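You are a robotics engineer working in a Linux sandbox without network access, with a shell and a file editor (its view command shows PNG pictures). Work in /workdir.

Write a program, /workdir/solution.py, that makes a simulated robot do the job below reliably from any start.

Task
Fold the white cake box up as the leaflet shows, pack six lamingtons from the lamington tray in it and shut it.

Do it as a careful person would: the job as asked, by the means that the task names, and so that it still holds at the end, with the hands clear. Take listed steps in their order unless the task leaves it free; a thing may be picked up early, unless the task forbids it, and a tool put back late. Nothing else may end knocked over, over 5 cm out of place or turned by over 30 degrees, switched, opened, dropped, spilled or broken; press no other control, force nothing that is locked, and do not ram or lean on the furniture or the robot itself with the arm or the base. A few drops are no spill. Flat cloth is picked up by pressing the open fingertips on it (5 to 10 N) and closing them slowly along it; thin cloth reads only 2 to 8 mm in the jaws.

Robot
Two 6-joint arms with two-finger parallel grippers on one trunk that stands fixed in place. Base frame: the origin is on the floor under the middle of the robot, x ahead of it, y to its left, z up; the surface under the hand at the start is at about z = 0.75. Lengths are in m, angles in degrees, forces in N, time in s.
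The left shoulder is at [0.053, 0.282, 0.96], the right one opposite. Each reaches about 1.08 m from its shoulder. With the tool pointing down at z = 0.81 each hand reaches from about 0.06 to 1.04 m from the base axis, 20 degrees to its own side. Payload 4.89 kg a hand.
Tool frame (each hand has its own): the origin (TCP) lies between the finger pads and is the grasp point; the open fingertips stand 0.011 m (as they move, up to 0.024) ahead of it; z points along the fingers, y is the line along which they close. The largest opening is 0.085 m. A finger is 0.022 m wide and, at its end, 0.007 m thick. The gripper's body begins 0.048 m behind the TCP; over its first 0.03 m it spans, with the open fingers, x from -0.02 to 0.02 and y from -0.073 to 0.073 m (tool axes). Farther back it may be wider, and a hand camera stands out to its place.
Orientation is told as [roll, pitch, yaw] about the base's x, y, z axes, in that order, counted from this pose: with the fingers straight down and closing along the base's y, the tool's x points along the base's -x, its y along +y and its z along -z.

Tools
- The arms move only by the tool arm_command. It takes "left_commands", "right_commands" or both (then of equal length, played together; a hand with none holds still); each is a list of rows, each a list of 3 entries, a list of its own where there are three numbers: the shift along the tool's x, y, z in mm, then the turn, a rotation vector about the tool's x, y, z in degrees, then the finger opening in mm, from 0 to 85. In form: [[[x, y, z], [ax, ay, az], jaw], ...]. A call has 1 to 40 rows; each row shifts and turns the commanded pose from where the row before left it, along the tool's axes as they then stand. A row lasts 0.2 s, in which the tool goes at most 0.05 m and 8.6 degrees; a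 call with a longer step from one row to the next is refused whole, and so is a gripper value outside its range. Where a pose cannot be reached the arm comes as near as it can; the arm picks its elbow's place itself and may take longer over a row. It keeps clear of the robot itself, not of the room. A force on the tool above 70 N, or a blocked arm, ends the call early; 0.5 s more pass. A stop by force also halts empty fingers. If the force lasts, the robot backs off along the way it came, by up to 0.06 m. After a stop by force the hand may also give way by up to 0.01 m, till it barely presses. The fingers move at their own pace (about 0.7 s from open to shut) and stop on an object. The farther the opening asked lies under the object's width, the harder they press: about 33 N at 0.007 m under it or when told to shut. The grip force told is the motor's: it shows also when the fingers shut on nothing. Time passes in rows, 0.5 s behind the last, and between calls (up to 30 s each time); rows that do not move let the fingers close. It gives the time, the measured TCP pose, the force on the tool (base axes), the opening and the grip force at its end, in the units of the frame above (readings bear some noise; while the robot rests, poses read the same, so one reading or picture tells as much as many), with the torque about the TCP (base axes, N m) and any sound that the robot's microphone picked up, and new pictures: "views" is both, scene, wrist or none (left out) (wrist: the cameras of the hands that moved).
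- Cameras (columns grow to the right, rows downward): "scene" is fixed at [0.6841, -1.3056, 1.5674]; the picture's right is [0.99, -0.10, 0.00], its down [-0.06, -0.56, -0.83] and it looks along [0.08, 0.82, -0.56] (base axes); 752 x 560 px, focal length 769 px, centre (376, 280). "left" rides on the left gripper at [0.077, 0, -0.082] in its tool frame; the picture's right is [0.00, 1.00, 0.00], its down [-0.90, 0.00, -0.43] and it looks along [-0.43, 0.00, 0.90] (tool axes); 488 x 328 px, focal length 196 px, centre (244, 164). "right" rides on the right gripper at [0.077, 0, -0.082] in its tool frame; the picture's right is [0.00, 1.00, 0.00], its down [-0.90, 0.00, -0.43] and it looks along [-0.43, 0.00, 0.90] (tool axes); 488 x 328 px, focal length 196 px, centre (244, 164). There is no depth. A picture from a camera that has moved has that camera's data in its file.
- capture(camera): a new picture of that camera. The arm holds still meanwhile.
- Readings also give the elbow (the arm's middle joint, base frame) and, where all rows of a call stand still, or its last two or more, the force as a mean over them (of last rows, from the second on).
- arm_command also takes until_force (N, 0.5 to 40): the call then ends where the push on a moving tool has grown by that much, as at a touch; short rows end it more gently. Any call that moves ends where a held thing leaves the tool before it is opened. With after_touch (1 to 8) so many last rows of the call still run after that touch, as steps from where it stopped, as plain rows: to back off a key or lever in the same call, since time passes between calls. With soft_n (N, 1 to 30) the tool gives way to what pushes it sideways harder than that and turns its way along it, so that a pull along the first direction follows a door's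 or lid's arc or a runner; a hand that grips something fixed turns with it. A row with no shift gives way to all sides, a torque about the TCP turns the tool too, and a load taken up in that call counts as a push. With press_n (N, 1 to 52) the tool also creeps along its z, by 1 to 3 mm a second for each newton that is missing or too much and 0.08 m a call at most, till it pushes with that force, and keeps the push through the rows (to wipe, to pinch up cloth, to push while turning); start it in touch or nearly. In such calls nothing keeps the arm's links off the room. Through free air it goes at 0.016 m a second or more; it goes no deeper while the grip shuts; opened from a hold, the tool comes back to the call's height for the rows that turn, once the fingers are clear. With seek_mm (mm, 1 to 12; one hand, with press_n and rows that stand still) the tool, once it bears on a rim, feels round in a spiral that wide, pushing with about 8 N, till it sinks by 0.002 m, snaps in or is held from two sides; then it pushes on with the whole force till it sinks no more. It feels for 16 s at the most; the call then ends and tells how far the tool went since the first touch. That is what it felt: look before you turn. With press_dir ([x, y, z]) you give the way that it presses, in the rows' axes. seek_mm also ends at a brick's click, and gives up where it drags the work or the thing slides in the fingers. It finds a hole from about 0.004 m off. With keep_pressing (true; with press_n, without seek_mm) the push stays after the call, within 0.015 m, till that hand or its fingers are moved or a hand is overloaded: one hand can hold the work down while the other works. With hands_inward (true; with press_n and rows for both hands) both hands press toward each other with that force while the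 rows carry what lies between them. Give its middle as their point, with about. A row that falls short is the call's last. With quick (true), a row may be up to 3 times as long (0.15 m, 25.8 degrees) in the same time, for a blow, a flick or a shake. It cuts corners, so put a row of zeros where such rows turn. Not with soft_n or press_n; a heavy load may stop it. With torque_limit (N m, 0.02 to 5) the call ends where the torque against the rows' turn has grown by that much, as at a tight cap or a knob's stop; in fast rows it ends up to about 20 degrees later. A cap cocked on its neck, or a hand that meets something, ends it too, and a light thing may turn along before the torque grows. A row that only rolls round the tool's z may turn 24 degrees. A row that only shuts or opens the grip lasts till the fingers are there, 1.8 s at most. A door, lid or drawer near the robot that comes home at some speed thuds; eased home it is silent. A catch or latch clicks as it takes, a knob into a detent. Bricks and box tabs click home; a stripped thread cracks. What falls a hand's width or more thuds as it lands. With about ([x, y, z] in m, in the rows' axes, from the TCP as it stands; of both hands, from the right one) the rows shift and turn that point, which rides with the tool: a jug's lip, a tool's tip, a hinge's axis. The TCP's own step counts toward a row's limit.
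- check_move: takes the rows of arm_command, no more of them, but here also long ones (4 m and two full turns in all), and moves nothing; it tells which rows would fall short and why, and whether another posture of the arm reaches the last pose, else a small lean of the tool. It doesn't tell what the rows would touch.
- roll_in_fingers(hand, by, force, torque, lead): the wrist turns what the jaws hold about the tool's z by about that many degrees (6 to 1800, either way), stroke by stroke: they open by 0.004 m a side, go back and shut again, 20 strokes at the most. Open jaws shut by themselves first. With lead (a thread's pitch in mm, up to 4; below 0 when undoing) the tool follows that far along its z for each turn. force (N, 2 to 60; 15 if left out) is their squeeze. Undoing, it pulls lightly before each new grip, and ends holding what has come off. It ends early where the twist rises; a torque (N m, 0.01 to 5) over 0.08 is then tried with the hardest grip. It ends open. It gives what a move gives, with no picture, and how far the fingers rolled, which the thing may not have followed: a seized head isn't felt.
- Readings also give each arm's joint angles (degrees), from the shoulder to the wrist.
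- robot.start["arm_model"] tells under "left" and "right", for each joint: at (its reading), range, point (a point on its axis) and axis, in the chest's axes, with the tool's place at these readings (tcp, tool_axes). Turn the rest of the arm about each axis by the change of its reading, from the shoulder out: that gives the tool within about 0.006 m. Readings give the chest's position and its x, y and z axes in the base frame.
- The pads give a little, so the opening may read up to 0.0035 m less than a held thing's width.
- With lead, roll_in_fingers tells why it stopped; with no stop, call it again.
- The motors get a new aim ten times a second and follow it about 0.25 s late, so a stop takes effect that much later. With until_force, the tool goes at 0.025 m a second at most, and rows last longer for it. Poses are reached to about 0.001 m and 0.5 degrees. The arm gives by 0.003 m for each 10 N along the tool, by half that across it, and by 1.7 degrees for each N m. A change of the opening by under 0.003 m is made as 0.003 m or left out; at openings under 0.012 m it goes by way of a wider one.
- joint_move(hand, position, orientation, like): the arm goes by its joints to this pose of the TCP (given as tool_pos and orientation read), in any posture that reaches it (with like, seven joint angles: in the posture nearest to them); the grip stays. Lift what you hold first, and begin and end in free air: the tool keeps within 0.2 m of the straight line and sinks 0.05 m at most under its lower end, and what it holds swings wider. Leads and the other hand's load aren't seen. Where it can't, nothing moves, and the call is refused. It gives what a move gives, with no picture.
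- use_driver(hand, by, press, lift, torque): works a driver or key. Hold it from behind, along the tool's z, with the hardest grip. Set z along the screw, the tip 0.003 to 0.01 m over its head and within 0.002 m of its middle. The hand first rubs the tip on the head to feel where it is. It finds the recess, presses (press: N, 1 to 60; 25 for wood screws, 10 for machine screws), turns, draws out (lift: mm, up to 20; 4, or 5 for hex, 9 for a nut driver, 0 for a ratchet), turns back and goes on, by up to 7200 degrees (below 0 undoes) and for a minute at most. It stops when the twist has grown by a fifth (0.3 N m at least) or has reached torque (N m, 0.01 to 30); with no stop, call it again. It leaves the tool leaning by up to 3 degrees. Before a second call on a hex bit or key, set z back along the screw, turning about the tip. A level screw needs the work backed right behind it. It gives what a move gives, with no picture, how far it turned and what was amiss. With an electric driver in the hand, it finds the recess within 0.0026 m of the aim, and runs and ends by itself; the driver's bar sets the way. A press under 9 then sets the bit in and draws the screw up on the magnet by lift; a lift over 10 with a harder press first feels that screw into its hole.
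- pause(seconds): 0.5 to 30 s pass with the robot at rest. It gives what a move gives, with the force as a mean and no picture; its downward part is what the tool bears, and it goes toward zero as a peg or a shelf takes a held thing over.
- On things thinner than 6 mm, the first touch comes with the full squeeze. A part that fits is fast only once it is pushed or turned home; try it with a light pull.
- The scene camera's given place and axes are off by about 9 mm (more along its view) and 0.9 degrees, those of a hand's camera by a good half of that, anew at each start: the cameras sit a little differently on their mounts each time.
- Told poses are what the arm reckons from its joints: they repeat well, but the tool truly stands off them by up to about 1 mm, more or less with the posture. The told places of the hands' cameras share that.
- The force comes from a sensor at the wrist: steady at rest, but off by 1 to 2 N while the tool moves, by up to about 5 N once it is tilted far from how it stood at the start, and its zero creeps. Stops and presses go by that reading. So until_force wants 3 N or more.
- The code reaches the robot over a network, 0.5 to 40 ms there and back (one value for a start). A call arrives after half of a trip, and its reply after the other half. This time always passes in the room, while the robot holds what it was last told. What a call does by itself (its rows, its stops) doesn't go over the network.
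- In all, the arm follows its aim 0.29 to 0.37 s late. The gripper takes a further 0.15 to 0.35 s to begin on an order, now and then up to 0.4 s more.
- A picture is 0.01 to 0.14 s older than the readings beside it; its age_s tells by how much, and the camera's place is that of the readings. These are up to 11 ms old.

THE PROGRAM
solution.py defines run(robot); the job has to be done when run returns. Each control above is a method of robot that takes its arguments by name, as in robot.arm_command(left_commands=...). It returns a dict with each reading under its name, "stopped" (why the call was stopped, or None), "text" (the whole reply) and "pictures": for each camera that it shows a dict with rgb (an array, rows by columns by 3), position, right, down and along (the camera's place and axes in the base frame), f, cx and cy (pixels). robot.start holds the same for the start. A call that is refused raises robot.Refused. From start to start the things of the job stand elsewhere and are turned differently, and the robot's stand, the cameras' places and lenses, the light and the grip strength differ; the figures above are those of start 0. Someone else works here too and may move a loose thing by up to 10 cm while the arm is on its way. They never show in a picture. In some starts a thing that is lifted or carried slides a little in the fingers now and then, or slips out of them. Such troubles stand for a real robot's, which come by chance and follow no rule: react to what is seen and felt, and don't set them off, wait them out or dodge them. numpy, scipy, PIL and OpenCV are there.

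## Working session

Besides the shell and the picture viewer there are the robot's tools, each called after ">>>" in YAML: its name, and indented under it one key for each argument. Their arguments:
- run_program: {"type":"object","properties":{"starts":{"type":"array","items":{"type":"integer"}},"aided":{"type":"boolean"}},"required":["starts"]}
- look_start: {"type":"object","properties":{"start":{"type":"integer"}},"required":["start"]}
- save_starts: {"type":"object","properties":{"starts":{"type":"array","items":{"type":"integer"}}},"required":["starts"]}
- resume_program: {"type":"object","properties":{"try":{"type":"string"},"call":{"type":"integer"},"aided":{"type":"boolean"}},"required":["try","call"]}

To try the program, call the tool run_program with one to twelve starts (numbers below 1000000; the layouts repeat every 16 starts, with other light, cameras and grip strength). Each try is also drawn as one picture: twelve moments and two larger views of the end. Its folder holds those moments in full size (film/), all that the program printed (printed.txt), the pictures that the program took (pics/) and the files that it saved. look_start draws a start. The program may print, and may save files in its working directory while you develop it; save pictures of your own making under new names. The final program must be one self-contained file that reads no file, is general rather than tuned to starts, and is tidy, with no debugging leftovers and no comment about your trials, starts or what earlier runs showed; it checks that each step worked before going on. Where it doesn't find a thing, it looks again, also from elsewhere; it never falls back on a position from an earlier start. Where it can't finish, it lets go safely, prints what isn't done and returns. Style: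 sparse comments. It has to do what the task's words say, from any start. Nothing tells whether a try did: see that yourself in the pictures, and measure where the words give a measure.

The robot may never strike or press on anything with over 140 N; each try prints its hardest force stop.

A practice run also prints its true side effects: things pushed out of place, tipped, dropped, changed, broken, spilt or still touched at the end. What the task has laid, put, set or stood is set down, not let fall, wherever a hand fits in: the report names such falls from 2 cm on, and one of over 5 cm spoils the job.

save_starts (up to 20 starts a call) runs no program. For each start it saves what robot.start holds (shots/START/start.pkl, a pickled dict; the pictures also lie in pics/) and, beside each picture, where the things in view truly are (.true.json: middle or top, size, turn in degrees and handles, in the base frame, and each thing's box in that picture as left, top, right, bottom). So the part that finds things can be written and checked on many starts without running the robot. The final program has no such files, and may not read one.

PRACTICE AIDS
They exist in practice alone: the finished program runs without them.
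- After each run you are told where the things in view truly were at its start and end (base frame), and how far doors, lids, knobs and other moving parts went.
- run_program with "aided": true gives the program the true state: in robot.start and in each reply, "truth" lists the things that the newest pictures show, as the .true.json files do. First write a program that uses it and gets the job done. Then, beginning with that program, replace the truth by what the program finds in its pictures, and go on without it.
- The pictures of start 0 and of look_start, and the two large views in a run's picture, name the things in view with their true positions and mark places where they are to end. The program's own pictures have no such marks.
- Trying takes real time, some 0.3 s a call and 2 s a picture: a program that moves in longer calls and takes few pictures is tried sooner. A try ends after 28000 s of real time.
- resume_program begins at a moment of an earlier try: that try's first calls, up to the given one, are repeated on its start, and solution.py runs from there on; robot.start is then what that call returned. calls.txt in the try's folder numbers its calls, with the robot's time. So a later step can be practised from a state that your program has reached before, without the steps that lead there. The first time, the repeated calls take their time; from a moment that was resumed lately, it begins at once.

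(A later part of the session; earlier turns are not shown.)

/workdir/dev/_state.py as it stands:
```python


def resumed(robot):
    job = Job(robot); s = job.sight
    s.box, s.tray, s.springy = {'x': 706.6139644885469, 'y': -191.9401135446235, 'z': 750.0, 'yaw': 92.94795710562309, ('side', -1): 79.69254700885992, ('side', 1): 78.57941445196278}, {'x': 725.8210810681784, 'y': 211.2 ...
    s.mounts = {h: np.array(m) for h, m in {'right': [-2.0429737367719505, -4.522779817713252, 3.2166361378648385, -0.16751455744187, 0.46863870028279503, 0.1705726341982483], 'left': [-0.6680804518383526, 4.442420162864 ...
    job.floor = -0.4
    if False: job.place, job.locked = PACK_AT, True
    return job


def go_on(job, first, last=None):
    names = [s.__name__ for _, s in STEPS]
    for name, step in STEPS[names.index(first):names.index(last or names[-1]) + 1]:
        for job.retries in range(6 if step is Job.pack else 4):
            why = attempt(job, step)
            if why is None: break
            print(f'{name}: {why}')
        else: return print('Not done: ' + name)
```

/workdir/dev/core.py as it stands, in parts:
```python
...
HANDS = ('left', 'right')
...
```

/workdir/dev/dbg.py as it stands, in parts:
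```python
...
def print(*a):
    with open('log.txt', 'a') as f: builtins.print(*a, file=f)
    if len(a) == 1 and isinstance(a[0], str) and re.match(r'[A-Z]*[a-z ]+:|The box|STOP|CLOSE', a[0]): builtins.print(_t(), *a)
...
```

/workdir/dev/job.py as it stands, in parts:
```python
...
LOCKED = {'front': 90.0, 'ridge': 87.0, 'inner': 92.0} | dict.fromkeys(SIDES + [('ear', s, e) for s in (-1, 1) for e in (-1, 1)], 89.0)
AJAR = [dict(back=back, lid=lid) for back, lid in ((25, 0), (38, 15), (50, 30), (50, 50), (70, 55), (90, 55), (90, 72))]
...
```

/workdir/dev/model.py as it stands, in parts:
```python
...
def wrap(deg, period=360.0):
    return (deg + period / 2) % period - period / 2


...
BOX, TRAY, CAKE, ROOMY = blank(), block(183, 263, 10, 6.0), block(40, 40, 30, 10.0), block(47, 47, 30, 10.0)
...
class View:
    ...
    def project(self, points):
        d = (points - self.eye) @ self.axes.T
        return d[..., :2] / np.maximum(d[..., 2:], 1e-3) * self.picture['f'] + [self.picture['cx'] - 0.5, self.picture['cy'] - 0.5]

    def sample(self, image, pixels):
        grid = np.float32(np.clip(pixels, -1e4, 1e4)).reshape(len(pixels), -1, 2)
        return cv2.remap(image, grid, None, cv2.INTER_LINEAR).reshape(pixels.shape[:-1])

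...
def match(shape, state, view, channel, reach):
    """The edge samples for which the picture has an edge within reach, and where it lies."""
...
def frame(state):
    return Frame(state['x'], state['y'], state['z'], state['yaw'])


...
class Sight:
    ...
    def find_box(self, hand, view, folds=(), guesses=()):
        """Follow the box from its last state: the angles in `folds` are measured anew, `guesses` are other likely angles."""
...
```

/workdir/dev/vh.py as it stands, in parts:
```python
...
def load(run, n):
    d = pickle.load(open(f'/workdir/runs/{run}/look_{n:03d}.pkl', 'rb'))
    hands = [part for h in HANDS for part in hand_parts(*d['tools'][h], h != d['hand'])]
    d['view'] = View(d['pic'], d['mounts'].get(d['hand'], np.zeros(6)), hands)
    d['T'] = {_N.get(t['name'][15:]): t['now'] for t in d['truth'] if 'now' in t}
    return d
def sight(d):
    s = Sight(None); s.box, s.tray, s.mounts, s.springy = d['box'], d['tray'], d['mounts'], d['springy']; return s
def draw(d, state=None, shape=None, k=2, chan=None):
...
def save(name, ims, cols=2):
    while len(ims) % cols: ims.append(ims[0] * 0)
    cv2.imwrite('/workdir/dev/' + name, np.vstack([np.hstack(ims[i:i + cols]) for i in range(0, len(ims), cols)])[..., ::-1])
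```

```bash
cd /workdir && cat dev/dbg.py dev/vh.py dev/mkres.py dev/x1.py
```

```text
import pickle, builtins
def print(*a):
    with open('log.txt', 'a') as f: builtins.print(*a, file=f)
    if len(a) == 1 and isinstance(a[0], str) and re.match(r'[A-Z]*[a-z ]+:|The box|STOP|CLOSE', a[0]): builtins.print(_t(), *a)
np.set_printoptions(suppress=True, precision=1, linewidth=200)
_N = {'front wall': 'front', 'wall top': 'ridge', 'inner wall': 'inner', 'back wall': 'back', 'lid': 'lid', 'lid flap': 'flap'}
for _n, _s in (('left', -1), ('right', 1)):
    _N[_n + ' side'] = ('side', _s); _N[_n + ' lid wing'] = ('wing', _s); _N[_n + ' front ear'] = ('ear', _s, 1); _N[_n + ' back ear'] = ('ear', _s, -1)
D = dict(n=0, truth=[], job=None, step='')
_short = lambda k: k if isinstance(k, str) else k[0][0] + ''.join('-+'[i > 0] for i in k[1:])
def _t(): return f"{D['job'].arms.last['time_s']:.0f}s"
KNOWN = {'time_s', 'chest position', 'chest axes'} | {h + k for h in HANDS for k in ('_tool_pos', '_orientation', '_contact_force', '_torque', '_opening', '_gripper_force', '_joint angles', '_elbow', '_mean force', '_still pressing with')}
class Spy:
    def __init__(self, robot): self._r = robot
    def __getattr__(self, k): return getattr(self._r, k)
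    def arm_command(self, **k):
        r = self._r.arm_command(**k)
        if r['stopped'] and 'as much as was asked' not in r['stopped'] and 'left the tool' not in r['stopped']: print('STOP', r['stopped'][:200])
        for l in r['text'].split('\n'):
            if l.split(':')[0] not in KNOWN and not any(w in l for w in ('stops so far', 'stopped in row', 'as much as was asked', 'joints allow')): print(f"  {r['time_s']:.0f}s TXT", l[:130])
        return r
    def capture(self, camera):
        r = self._r.capture(camera=camera); a = D['job'].arms
        D['truth'] = r.get('truth', []); D['n'] += 1
        pickle.dump(dict(tag=D['step'], hand=camera, pic=r['pictures'][camera], tools={h: a.measured(h) + (a.opening(h),) for h in HANDS}, truth=D['truth'], time=a.last['time_s'],
                         box=D['job'].sight.box, tray=D['job'].sight.tray, mounts=D['job'].sight.mounts, springy=D['job'].sight.springy), open(f"look_{D['n']:03d}.pkl", 'wb'))
        return r
_init = Job.__init__
def init(self, robot):
    D['job'] = self; _init(self, Spy(robot))
Job.__init__ = init
_fit = Sight.fit
def sfit(self, *a, **k):
    r = _fit(self, *a, **k); D.setdefault('fits', []).append(r); return r
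Sight.fit = sfit
_find = Sight.find_box
def find(self, hand, view, folds=(), guesses=()):
    D['fits'] = []
    ok = _find(self, hand, view, folds, guesses); s = self.box
    share = [f[1] for f in D['fits'] if f[0] is s] or [max(f[1] for f in D['fits'])]
    o = f"{_t()} #{D['n']} {hand[0]} {'box' if ok else 'LOST'} {s['x']:.0f} {s['y']:.0f} {s['yaw'] % 360:.1f} sh{share[0]:.2f}"
    T = {_N.get(t['name'][15:]): t['now'] for t in D['truth'] if 'now' in t}
    for t in D['truth']:
        if t['name'] == 'white cake box': o += f" err{np.array([s['x'] - t['centre'][0] * 1000, s['y'] - t['centre'][1] * 1000, wrap(s['yaw'] - t['yaw'] + 90)])}"
    for k in sorted(set(folds) | self.springy | {k for g in guesses[:1] for k in g}, key=str):
        o += f" {_short(k)}={s.get(k, 0):.0f}" + (f"/{T[k]:.0f}" if k in T else '')
    print(o)
    return ok
Sight.find_box = find
_tray = Sight.find_tray
def tray(self, hand, view):
    ok = _tray(self, hand, view); s = self.tray
    if D['step'] != 'pack' or not ok: print(f"{_t()} #{D['n']} {'tray' if ok else 'TRAYLOST'} {s['x']:.0f} {s['y']:.0f} {s['yaw'] % 180:.1f} sh{D['fits'][-1][1]:.2f}", *[(t['centre'], t['yaw']) for t in D['truth'] if t['name'] == 'lamington tray'])
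    return ok
Sight.find_tray = tray
_cal = Sight.calibrate
def cal(self, hand, views):
    _cal(self, hand, views); print('mount', hand, self.mounts[hand])
Sight.calibrate = cal
_attempt = attempt
def attempt(job, step):
    D['step'] = step.__name__; print('==', D['step'])
    return _attempt(job, step)
def _after(name, show):
    f = getattr(Job, name)
    def g(self, *a, **k):
        r = f(self, *a, **k); print(' ', _t(), name, show(self, r, *a)); return r
    setattr(Job, name, g)
def _hand(self, h): a = self.arms; return f"{self.box.into(a.tip(h))} F{self.box.R.T @ a.force(h)} j{a.opening(h):.1f}"
_after('feel_table', lambda s, r, *a: f'{r[0]:.1f}')
_after('squeeze_front', lambda s, r: _hand(s, 'left'))
_after('pick', lambda s, r, g, jaw: f"#{D['n']} {g.origin} {g.yaw:.0f} j{jaw:.0f} -> " + (f"{r.origin - g.origin} {r.yaw - g.yaw:.0f} grip {s.arms.last['left_gripper_force']} j{s.arms.opening('left'):.1f}" if r else 'NONE'))
_after('set_down', lambda s, r, spot: f"{r} z{s.arms.tip('left')[2] - 70 - spot.origin[2]:.1f}")
def _spheres(p, R, jaw):
    S = []
    for sg in (-1, 1):
        S += [(0, sg * (jaw / 2 + 4), 12, 11), (0, sg * (jaw / 2 + 8), -8, 12), (0, sg * (jaw * .35 + 22), -28, 16), (0, sg * (44 + jaw * .12), -55, 20)]
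    S += [(0, 0, -68, 22), (0, 0, -110, 42), (0, 0, -150, 42), (0, 0, -200, 45), (0, 0, -250, 55), (77, 0, -95, 26), (50, 0, -120, 20)]
    S = np.array(S, float)
    return p + S[:, :3] @ R.T, S[:, 3]
def _gap(A, B):
    (p, r), (q, s) = _spheres(*A), _spheres(*B)
    return (np.linalg.norm(p[:, None] - q[None], axis=2) - r[:, None] - s[None]).min()
_go = Arms.go
def go(self, step=45.0, turn=8.4, **k):
    P = {h: self.steps(h, k[h], step, turn) if k.get(h) else [self.aim[h]] for h in HANDS}
    g = min(_gap(P['left'][min(i, len(P['left']) - 1)], P['right'][min(i, len(P['right']) - 1)]) for i in range(max(map(len, P.values()))))
    if g < 12: print(f'CLOSE {g:.0f} at {_t()}')
    ok = _go(self, step, turn, **k)
    for h in HANDS:
        F = np.linalg.norm(self.force(h))
        if k.get(h) and 'press_n' not in k and (F > 16 or D['step'] == 'shut' and F > 5): print(f'  {_t()} force {h[0]}', _hand(D['job'], h))
    return ok
Arms.go = go
"""offline harness for look pkls of run 043 on"""
import pickle, sys, numpy as np, cv2
src = open('/workdir/dev/core.py').read() + open('/workdir/dev/model.py').read() + open('/workdir/dev/job.py').read()
exec(src)
np.set_printoptions(suppress=True, precision=1, linewidth=200)
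_N = {'front wall': 'front', 'wall top': 'ridge', 'inner wall': 'inner', 'back wall': 'back', 'lid': 'lid', 'lid flap': 'flap'}
for _n, _s in (('left', -1), ('right', 1)):
    _N[_n + ' side'] = ('side', _s); _N[_n + ' lid wing'] = ('wing', _s); _N[_n + ' front ear'] = ('ear', _s, 1); _N[_n + ' back ear'] = ('ear', _s, -1)
def load(run, n):
    d = pickle.load(open(f'/workdir/runs/{run}/look_{n:03d}.pkl', 'rb'))
    hands = [part for h in HANDS for part in hand_parts(*d['tools'][h], h != d['hand'])]
    d['view'] = View(d['pic'], d['mounts'].get(d['hand'], np.zeros(6)), hands)
    d['T'] = {_N.get(t['name'][15:]): t['now'] for t in d['truth'] if 'now' in t}
    return d
def sight(d):
    s = Sight(None); s.box, s.tray, s.mounts, s.springy = d['box'], d['tray'], d['mounts'], d['springy']; return s
def draw(d, state=None, shape=None, k=2, chan=None):
    v = d['view']; im = d['pic']['rgb'].copy()
    if chan: im = cv2.cvtColor(np.uint8(np.clip(getattr(v, chan) * (60 if chan == 'pale' else 127) + 128, 0, 255)), cv2.COLOR_GRAY2RGB)
    im = cv2.resize(im, None, fx=k, fy=k, interpolation=cv2.INTER_CUBIC)
    if state:
        found, keep, lift, target, normal, _ = match(shape or BOX, state, v, 'pale', 2.5)
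        _, _, pixel, _ = (shape or BOX).edges(state, v)
        for p, f in zip(pixel[keep], found[keep]): cv2.circle(im, tuple(np.int32((p + .5) * k)), 2, (0, 200, 0) if f else (255, 0, 0), -1)
    return im
def save(name, ims, cols=2):
    while len(ims) % cols: ims.append(ims[0] * 0)
    cv2.imwrite('/workdir/dev/' + name, np.vstack([np.hstack(ims[i:i + cols]) for i in range(0, len(ims), cols)])[..., ::-1])
"""mkres.py RUN LOOK part [nodbg]: builds solution.py whose resumed(robot) gives a Job in the state after that look"""
import sys, subprocess
exec(open('/workdir/dev/vh.py').read())
run_, n, part = sys.argv[1], int(sys.argv[2]), sys.argv[3]
d = load(run_, n); s = sight(d)
try: nxt = load(run_, n + 1)
except Exception: nxt = d
s.find_box(d['hand'], d['view'])
box = s.box if len(sys.argv) < 5 else nxt['box']
f = lambda D: {k: float(v) for k, v in D.items()}
locked = d['tag'] in ('fold_lid_flaps', 'raise_back', 'pack', 'shut', 'return_tray')
open('/workdir/dev/_state.py', 'w').write(f'''

def resumed(robot):
    job = Job(robot); s = job.sight
    s.box, s.tray, s.springy = {f(box)}, {f(d['tray'])}, {d['springy'] or 'set()'}
    s.mounts = {{h: np.array(m) for h, m in { {h: m.tolist() for h, m in d['mounts'].items()} }.items()}}
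    job.floor = -0.4
    if {locked}: job.place, job.locked = PACK_AT, True
    return job


def go_on(job, first, last=None):
    names = [s.__name__ for _, s in STEPS]
    for name, step in STEPS[names.index(first):names.index(last or names[-1]) + 1]:
        for job.retries in range(6 if step is Job.pack else 4):
            why = attempt(job, step)
            if why is None: break
            print(f'{{name}}: {{why}}')
        else: return print('Not done: ' + name)
''')
subprocess.run(['/workdir/dev/mk.sh', 'model', 'job', 'dbg', '_state', part], check=True)
def run(robot):
    job = resumed(robot); a = job.arms; P = builtins.print
    def show(t): P(t, _t(), 'L', _hand(job, 'left'), a.last['left_orientation'], a.last['left_gripper_force'], 'R', _hand(job, 'right'))
    a.aim['left'] = a.aim['left'][:2] + (0.0,)
    show('s'); end, angle, dwell = -1, 155, 3
    for side in (-1, 1):
        job.travel('right', job.ear_pose(end, side, 0, 9), 85); show('t')
        a.move('right', [job.ear_pose(end, side, t) for t in sweep(-15, angle, 15)]); show('f')
        a.wait(dwell); show('w')
        a.move('right', [job.ear_pose(end, side, t) for t in sweep(angle, 0.55 * angle - 12, 20)]); show('b')
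```

```bash
cd /workdir && cat > dev/t10.py <<'E'
exec(open('/workdir/dev/vh.py').read())
import glob
for run in sorted(glob.glob('/workdir/runs/049*')+glob.glob('/workdir/runs/050*')):
    run=run.split('/')[-1]
    out=run
    for hand in HANDS:
        for n in range(14,30):
            try: d=load(run,n)
            except Exception: continue
            if d['hand']==hand:
                im=d['pic']['rgb'].astype(float)
                v=d['view']; B=frame(d['box'])
                P=lambda p: np.array([v.sample(np.float32(cv2.blur(im[...,c],(5,5))), v.project(B.out([p]))) [0] for c in range(3)]).round()
                out+=f" | {hand[0]} card{P([20,0,3])} table{P([-100,-190,0])} {P([110,-190,0])}"
                break
    print(out)
E
python3 dev/t10.py; sed -n 1,200p runs/050_start12/log.txt | cut -c1-170 | sed -n 1,140p
```

```text
049_start1 | l card[216. 200. 173.] table[53. 44. 35.] [236. 185. 124.] | r card[178. 168. 148.] table[204. 163. 110.] [194. 154. 103.]
049_start2 | l card[254. 251. 236.] table[254. 234. 173.] [250. 198. 138.] | r card[214. 206. 189.] table[237. 195. 139.] [51. 39. 26.]
049_start4 | l card[238. 227. 197.] table[254. 230. 165.] [53. 42. 30.] | r card[223. 205. 174.] table[237. 186. 121.] [240. 188. 122.]
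049_start7 | l card[195. 178. 158.] table[228. 205. 153.] [30. 21. 14.] | r card[255. 255. 233.] table[254. 246. 175.] [217. 212. 162.]
050_start1 | l card[197. 182. 157.] table[39. 29. 20.] [216. 169. 113.] | r card[177. 167. 146.] table[203. 162. 109.] [8. 7. 4.]
050_start10 | l card[219. 206. 181.] table[236. 190. 129.] [230. 178. 117.] | r card[158. 148. 128.] table[178. 140.  91.] [30. 27. 21.]
050_start11 | l card[231. 222. 201.] table[253. 213. 150.] [45. 37. 27.] | r card[167. 160. 150.] table[188. 150. 106.] [86. 73. 59.]
050_start12 | l card[254. 252. 241.] table[250. 226. 169.] [254. 222. 163.] | r card[255. 254. 248.] table[254. 253. 187.] [63. 54. 46.]
050_start8 | l card[196. 185. 161.] table[50. 45. 38.] [221. 181. 123.] | r card[220. 204. 178.] table[213. 169. 113.] [38. 32. 23.]
050_start9 | l card[205. 204. 194.] table[218. 186. 135.] [202. 165. 116.] | r card[254. 254. 253.] table[253. 239. 168.] [48. 46. 39.]
== find_things
== make_room
4s #4 tray 769 163 99.0 sh0.94 ([0.77, 0.162, 0.756], 100.0)
== square_up
9s #5 r box 831 -189 103.4 sh0.87 err[-0.9 -5.   0.4]
23s #6 r box 729 -198 98.7 sh0.92 err[ 0.2 -4.6 -0.3]
34s #7 r box 716 -200 95.3 sh0.89 err[ 0.2 -4.8  0.3]
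45s #8 r box 710 -201 93.6 sh0.86 err[-0.6 -5.  -0.4]
  52s TXT right hand out of reach, approached as far as the arm can: row 12 (row 12: joint 6 at its end (1 is at the shoulder); short by 0.0
mount right [ 0.6  1.5 -0.9  0.3 -0.2 -0.1]
mount left [-0.1  1.4 16.6  0.3  0.3 -0.1]
== fold_sides
82s #17 r box 710 -199 93.5 sh0.92 err[-0.9 -3.  -0.5] s-=0 s+=0/0
92s #18 r box 710 -198 93.5 sh0.83 err[-0.6 -2.1 -0.5]
  100s feel_table -0.9
  124s feel_table -3.1
146s #19 r box 713 -201 93.4 sh0.78 err[-0.3 -3.7 -0.6] s-=79/79 s+=79/80
== fold_back_ears
154s #20 r box 711 -199 93.7 sh0.80 err[ 0.1 -2.6 -0.3] e--=0/-1 e+-=0/-1 s-=80/79 s+=79/80
161s #21 r box 711 -198 93.6 sh0.82 err[ 0.4 -2.4 -0.4] s-=81/79 s+=79/80
189s #22 r box 711 -199 93.9 sh0.79 err[-0.8 -1.7 -0.1] e--=87 e+-=87/87 s-=74/70 s+=71/71
== fold_front_ears
198s #23 r box 710 -196 93.8 sh0.84 err[-0.5 -0.  -0.2] e-+=0/-1 e++=0/-1 s-=75/70 s+=71/71
204s #24 r box 711 -197 93.8 sh0.86 err[-0.4 -1.1 -0.2] s-=74 s+=71/71
227s #25 r box 710 -198 93.8 sh0.85 err[-0.6 -1.7 -0.2] e-+=82/83 e++=82/81 s-=74 s+=72/71
== raise_front
236s #26 l box 710 -195 93.1 sh0.74 err[-0.9  0.8 -0.9] s-=72/70 s+=72/71 front=0/-1
241s #27 l box 710 -195 93.3 sh0.72 err[-0.6  1.  -0.7] s-=72/70 s+=72/71
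  250s feel_table -0.1
266s #28 l box 712 -197 93.4 sh0.76 err[-1.5  0.4 -0.6] s-=73/70 s+=72/71 front=39
== roll_front
274s #29 l box 710 -196 93.5 sh0.78 err[-1.9  0.9 -0.5] s-=71/70 s+=73/71 front=39/38 inner=0/1 ridge=0/1
283s #30 l box 708 -196 93.3 sh0.78 err[-2.6  1.3 -0.7] s-=91/90 s+=73 front=38/37
  331s squeeze_front [70.  -0.  13.6] F[-4.9  2.4  4.5] j9.7
  340s TXT heard: click, click
  340s force l [66.5 -0.2 58.1] F[ 1.1  5.9 20.2] j0.0
353s #31 l box 709 -200 92.6 sh0.96 err[-0.4 -0.7 -0.4] s-=92/89 s+=91/90 front=88/90 inner=92/93 ridge=87/86
== fold_lid_flaps
360s #32 r box 710 -203 93.1 sh0.61 err[ 0.7 -3.5  0.1] w-=0/0 w+=0/0 flap=0/0
366s #33 r box 710 -200 93.1 sh0.82 err[ 0.6 -1.3  0.1]
381s #34 r box 710 -86 89.8 sh0.83 err[ 0.5 -2.  -0.2]
387s #35 r box 709 -87 90.2 sh0.74 err[ 0.3 -3.1  0.2]
394s #36 r box 709 -87 90.3 sh0.93 err[ 0.1 -3.2  0.3]
  401s feel_table -0.7
  425s feel_table -2.9
447s #37 r box 710 -88 90.2 sh0.66 err[-1.4 -2.8  0.2] w-=94/95 w+=94/96
  452s feel_table -0.9
466s #38 r box 711 -88 90.8 sh0.77 err[-0.5 -2.6  0.8] flap=59/59
== raise_back
476s #39 r box 710 -85 90.1 sh0.57 err[ 0.8 -0.8  0.1] back=0/-0
482s #40 r box 709 -86 90.1 sh0.59 err[ 0.5 -1.8  0.1]
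504s #41 r box 709 -86 90.3 sh0.69 err[ 0.4 -1.2  0.3] back=18 lid=7
== pack
514s #42 l box 710 -85 89.8 sh0.84 err[ 0.6  0.3 -0.2] back=19 lid=6
  529s pick #44 [702.3 112.1 754. ] 105 j60 -> [0. 0. 0.] 0 grip 2.5 j36.7
532s #45 r box 702 -90 89.6 sh0.52 err[-7.4 -4.6 -0.4] back=29/26 lid=-3
  541s set_down True z14.9
packing: the place for the lamington was not free
== pack
548s #46 l box 710 -86 89.8 sh0.82 err[ 0.6 -0.5 -0.2] back=22 lid=1
  564s pick #48 [703.1 113.8 754. ] 100 j60 -> [ 0.  -1.5  0. ] 6 grip 1.5 j36.7
568s #49 r box 702 -90 89.5 sh0.52 err[-6.9 -4.7 -0.5] back=30/26 lid=-5
  576s set_down True z16.4
packing: the place for the lamington was not free
== pack
584s #50 l box 709 -84 89.8 sh0.86 err[ 0.3  1.  -0.2] back=22 lid=0
  599s pick #52 [703.8 113.3 754. ] 105 j60 -> [0. 0. 0.] 0 grip 1.2 j36.7
602s #53 r box 702 -90 89.5 sh0.52 err[-6.8 -5.1 -0.5] back=31/26 lid=-5
  611s set_down True z15.2
packing: the place for the lamington was not free
== pack
618s #54 l box 710 -85 89.6 sh0.75 err[ 0.7 -0.4 -0.4] back=23 lid=-1
  634s pick #56 [705.1 114.  754. ] 105 j60 -> [0. 0. 0.] 0 grip 1.5 j36.4
637s #57 r box 710 -86 90.2 sh0.69 err[ 1.4 -0.9  0.2] back=18/26 lid=8
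  643s set_down True z15.8
645s #58 l box 709 -84 89.7 sh0.86 err[ 0.2  0.6 -0.3] back=22 lid=1
  658s pick #60 [776.  124.3 754. ] 100 j60 -> [1.5 0.  0. ] -6 grip 2.6 j37.1
661s #61 r box 702 -91 89.5 sh0.63 err[-6.9 -5.8 -0.5] back=29/26 lid=-3
  670s set_down True z15.1
packing: the place for the lamington was not free
== pack
678s #62 l box 710 -85 89.7 sh0.82 err[ 0.7 -0.  -0.3] back=22 lid=1
  693s pick #64 [779. 123. 754.] 95 j60 -> [0. 0. 0.] 0 grip 2.7 j36.7
696s #65 r box 702 -91 89.6 sh0.58 err[-7.4 -6.4 -0.4] back=29/26 lid=-2
  706s set_down True z15.1
packing: the place for the lamington was not free
== pack
713s #66 l box 710 -85 89.7 sh0.82 err[ 0.7 -0.3 -0.3] back=22 lid=1
  729s pick #68 [779.9 123.9 754. ] 100 j60 -> [ 0.  -1.5  0. ] -6 grip 0.7 j36.4
732s #69 r box 711 -85 89.9 sh0.72 err[ 2.1  0.2 -0.1] back=19/26 lid=7
  739s set_down True z15.2
741s #70 l box 710 -85 89.7 sh0.85 err[ 0.6  0.1 -0.3] back=20 lid=3
  754s pick #72 [850.  137.1 754. ] 105 j60 -> [1.5 0.  0. ] 0 grip 2.3 j37.1
758s #73 r box 707 -88 91.3 sh0.57 err[-2.1 -2.6  1.3] back=17/26 lid=11
  764s set_down True z15.7
766s #74 l box 709 -85 89.7 sh0.83 err[ 0.3  0.3 -0.3] back=20 lid=4
  779s pick #76 [690.8 187.4 754. ] 95 j60 -> [-1.5  0.   0. ] 0 grip 2.5 j36.7
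782s #77 r box 707 -87 91.3 sh0.58 err[-1.8 -1.6  1.3] back=16 lid=10
  789s set_down True z16.1
791s #78 l box 710 -85 89.5 sh0.84 err[ 1.   0.5 -0.5] back=19 lid=5
  805s pick #80 [765.5 197.3 754. ] 100 j60 -> [0.  1.5 0. ] 6 grip 2.1 j36.7
808s #81 r box 704 -85 92.5 sh0.49 err[-5.4 -0.   2.5] back=16 lid=9
  814s set_down True z15.6
816s #82 l box 710 -85 89.6 sh0.82 err[ 0.8  0.3 -0.4] back=19 lid=5
  823s pick #84 [839.6 210.3 754. ] 95 j60 -> NONE
826s #85 l box 709 -85 89.6 sh0.84 err[ 0.4 -0.1 -0.4] back=20 lid=5
  840s pick #87 [756.2 215.2 754. ] 90 j60 -> [ 0.  -1.5  0. ] 0 grip 2.2 j36.7
844s #88 r box 703 -89 89.4 sh0.53 err[-6.3 -3.6 -0.6] back=30 lid=-5
  850s set_down True z15.9
852s #89 l box 710 -85 89.8 sh0.84 err[ 1.   0.5 -0.2] back=19 lid=6
== shut
858s #90 r box 711 -85 90.0 sh0.75 err[1.7 0.1 0. ] back=20 flap=59 lid=8
861s #91 r box 711 -87 89.9 sh0.77 err[ 1.8 -1.7 -0.1] back=20/26 lid=6/-1
867s #92 r box 711 -87 90.2 sh0.71 err[ 1.7 -1.7  0.2] back=19 lid=7
  888s force r [-4.2 -0.6 76.7] F[-3.5 -0.8  6.7] j20.2
897s #93 r box 711 -83 89.8 sh0.76 err[ 1.5 -0.3 -0.2] back=88 flap=90/91 lid=92/89
910s #94 r box 711 -83 89.9 sh0.74 err[ 1.2  0.1 -0.1] back=88 flap=90/90 lid=96/90
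== return_tray
The box is folded, packed and shut.
```

```bash
cd /workdir && cat > dev/t10.py <<'E'
exec(open('/workdir/dev/vh.py').read())
ims=[]
for n in (19,45):
    d=load('050_start12',n)
    im=d['pic']['rgb']
    ims.append(draw(d)); 
    ims.append(cv2.resize(np.dstack([im[...,2]]*3),None,fx=2,fy=2,interpolation=cv2.INTER_CUBIC))
    red, green, blue = cv2.split(cv2.GaussianBlur(im.astype(np.float32), (0, 0), 0.8))
    ratio = cv2.blur(blue, (3, 3)) / (cv2.blur(red, (3, 3)) + 1)
    wood = (red > np.percentile(red, 55)) & (ratio < 0.7)
    print(wood.mean(), np.percentile(red,55), np.median(red[wood]), np.median(ratio[wood]))
save('o.png',ims)
E
python3 dev/t10.py
```

```text
0.0899140343862455 234.31027 254.04633 0.669739
0.08710890643742503 248.28468 254.13078 0.65262574
```

View /workdir/dev/o.png

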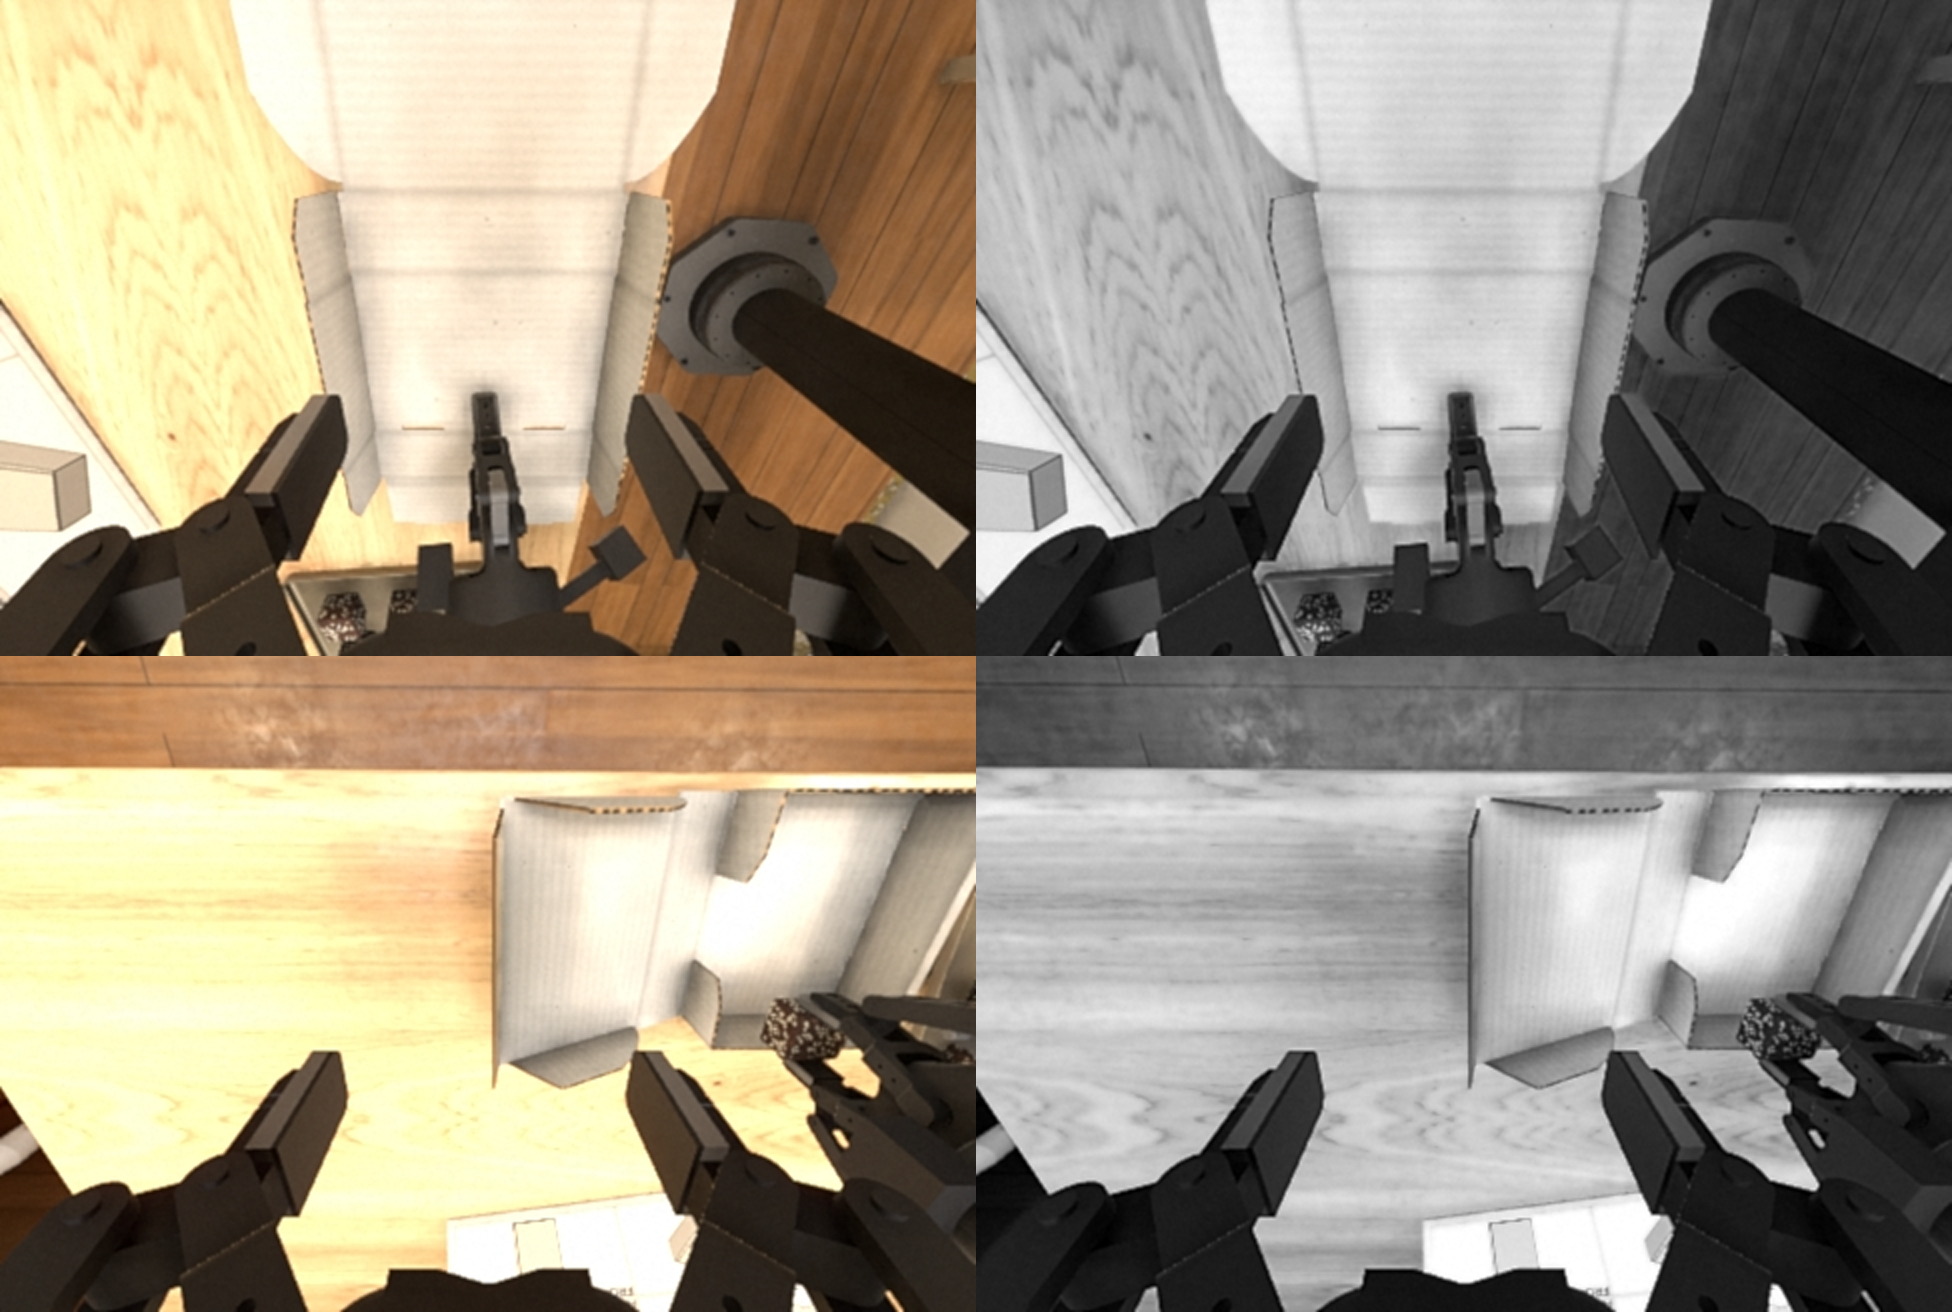

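```bash
cd /workdir && nproc && cat > dev/reg.py <<'E'
"""regression of find_box over saved looks: reg.py [run globs]"""
exec(open('/workdir/dev/vh.py').read())
import glob, os, re
from multiprocessing import Pool
cv2.setNumThreads(1)
_short = lambda k: k if isinstance(k, str) else k[0][0] + ''.join('-+'[i > 0] for i in k[1:])
KEY = {_short(k): k for k in BOX.names}
def cases(run):
    out = []
    for l in open(f'/workdir/runs/{run}/log.txt'):
        m = re.match(r'\d+s #(\d+) [lr] (box|LOST)', l)
        if m: out.append((run, int(m.group(1)), re.findall(r'(\S+)=', l)))
    return out
def one(c):
    run, n, keys = c
    d = load(run, n); s = sight(d); keys = [KEY[k] for k in keys]; what = {}
    side = f'/workdir/runs/{run}/find_{n:03d}.pkl'
    if os.path.exists(side): what = pickle.load(open(side, 'rb'))
    elif d['tag'] == 'shut' and 'flap' in keys: what = dict(guesses=[a | {'flap': 59.0} for a in AJAR] + [dict(back=89.0, lid=89.0, flap=90.0)])
    elif d['tag'] == 'roll_front' and 'inner' in keys: what = dict(guesses=[dict(front=w, ridge=r / 2, inner=r / 2) for w, r in ((38, 0), (45, 40), (50, 80))] + [LOCKED])
    else: what = dict(folds=[k for k in keys if k not in s.springy or d['tag'] in ('fold_sides',) or (d['tag'], k) in (('raise_front', 'front'), ('raise_back', 'back'))])
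    ok = s.find_box(d['hand'], d['view'], **what); b = s.box
    t = [t for t in d['truth'] if t['name'] == 'white cake box']
    if not t: return None
    t = t[0]
    err = np.array([b['x'] - t['centre'][0] * 1000, b['y'] - t['centre'][1] * 1000, wrap(b['yaw'] - t['yaw'] + 90)])
    ang = {k: (b.get(k, 0), d['T'][k]) for k in keys if k in d['T']}
    return run, n, d['tag'], d['hand'], ok, err, ang, d['hand'] in d['mounts']
if __name__ == '__main__':
    runs = [r.split('/')[-1] for g in (sys.argv[1:] or ['049*', '050*']) for r in sorted(glob.glob('/workdir/runs/' + g))]
    R = [r for r in Pool().map(one, [c for r in runs for c in cases(r)], 4) if r]
    C = [r for r in R if r[7] and r[4]]
    E = np.array([r[5] for r in C])
    print(len(R), 'lost', sum(not r[4] for r in R), 'rms', np.sqrt((E ** 2).mean(0)).round(2).tolist(), '>4:', (np.hypot(E[:, 0], E[:, 1]) > 4).sum())
    A = {}
    for r in C:
        for k, (e, t) in r[6].items(): A.setdefault(k if isinstance(k, str) else k[0], []).append(e - t)
    print({k: f'{np.mean(v):.1f}+-{np.std(v):.1f}' for k, v in A.items()})
    for r in R:
        bad = {_short(k): f'{e:.0f}/{t:.0f}' for k, (e, t) in r[6].items() if abs(e - t) > 9}
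        if not r[4] or r[7] and np.hypot(*r[5][:2]) > 4.5 or bad: print(r[0], r[1], r[2], r[3][0], '' if r[4] else 'LOST', r[5], bad)
E
time python3 dev/reg.py
```

```text
2Traceback (most recent call last):
  File "/workdir/dev/reg.py", line 31, in <module>
    R = [r for r in Pool().map(one, [c for r in runs for c in cases(r)], 4) if r]
                                                              ~~~~~^^^
  File "/workdir/dev/reg.py", line 10, in cases
    for l in open(f'/workdir/runs/{run}/log.txt'):
             ~~~~^^^^^^^^^^^^^^^^^^^^^^^^^^^^^^^^
FileNotFoundError: [Errno 2] No such file or directory: '/workdir/runs/049_start1/log.txt'

real	0m0.358s
user	0m0.512s
sys	0m0.032s
```

```bash
cd /workdir && ls runs/049_start1 | grep -v look_ ; sed -i "s#for l in open(f'/workdir/runs/{run}/log.txt'):#for l in open([f for f in (f'/workdir/runs/{run}/log.txt', f'/workdir/runs/{run}/printed.txt') if os.path.exists(f)][0]):#" dev/reg.py; time python3 dev/reg.py
```

```text
calls.txt
film
film.png
pics
printed.txt
solution.py
455 lost 0 rms [1.9, 1.59, 0.57] >4: 19
{'side': '-0.8+-13.7', 'ear': '0.8+-1.2', 'front': '0.4+-0.6', 'inner': '-1.1+-0.4', 'ridge': '-0.4+-1.0', 'wing': '-0.6+-0.7', 'flap': '0.2+-0.7', 'back': '-3.7+-3.6', 'lid': '5.1+-2.3'}
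049_start1 20 fold_sides r  [ 0.9 -0.6 -0.1] {'s-': '-1/79'}
049_start1 22 fold_sides r  [ 1.3 -1.  -0. ] {'s-': '-2/79'}
049_start1 23 fold_sides r  [ 1.  -1.2 -0. ] {'s-': '-2/79'}
049_start1 25 fold_sides r  [ 1.1 -1.2  0. ] {'s-': '-1/79'}
049_start1 26 fold_sides r  [ 0.9 -1.1  0. ] {'s-': '-1/79'}
049_start1 28 fold_sides r  [ 0.9 -0.9  0.1] {'s-': '-1/79'}
049_start1 29 fold_sides r  [ 1.5 -1.3  0. ] {'s-': '-1/79'}
049_start4 71 shut r  [ 2.2  1.5 -0.1] {'lid': '102/92'}
049_start7 72 shut r  [ 4.6  1.9 -0.1] {}
049_start7 73 shut r  [4.1 2.1 0. ] {}
050_start1 20 fold_sides r  [-0.4 -2.8  0.3] {'s+': '108/79'}
050_start1 21 fold_back_ears r  [ 1.5  0.1 -0.5] {'s+': '113/79'}
050_start1 22 fold_back_ears r  [ 1.9 -0.4 -0.7] {'s+': '112/79'}
050_start10 19 fold_sides r  [-1.1 -1.7 -0.5] {'s+': '108/79'}
050_start10 20 fold_back_ears r  [-0.1 -0.4 -0.3] {'s+': '91/79'}
050_start10 21 fold_back_ears r  [ 0.5 -0.3 -0.5] {'s+': '90/79'}
050_start11 42 fold_lid_flaps r  [-5.5 -1.9  0.8] {}
050_start11 45 fold_lid_flaps r  [-6.8 -0.1  1.2] {}
050_start11 46 fold_lid_flaps r  [-5.3 -0.1  0.8] {}
050_start11 47 fold_lid_flaps r  [-4.9 -1.7  0.7] {}
050_start11 48 fold_lid_flaps r  [-6.2  0.2  1.1] {}
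050_start12 45 pack r  [-7.4 -4.6 -0.4] {}
050_start12 49 pack r  [-6.9 -4.7 -0.5] {}
050_start12 53 pack r  [-6.8 -5.1 -0.5] {}
050_start12 61 pack r  [-6.9 -5.8 -0.5] {}
050_start12 65 pack r  [-7.4 -6.4 -0.4] {}
050_start12 73 pack r  [-2.1 -2.6  1.3] {'back': '17/26'}
050_start12 81 pack r  [-5.4 -0.   2.5] {}
050_start12 88 pack r  [-6.3 -3.6 -0.6] {}
050_start8 63 pack l  [-1.  -0.2  0.5] {'lid': '8/-1'}
real	1m22.163s
user	2m39.561s
sys	0m1.448s
```

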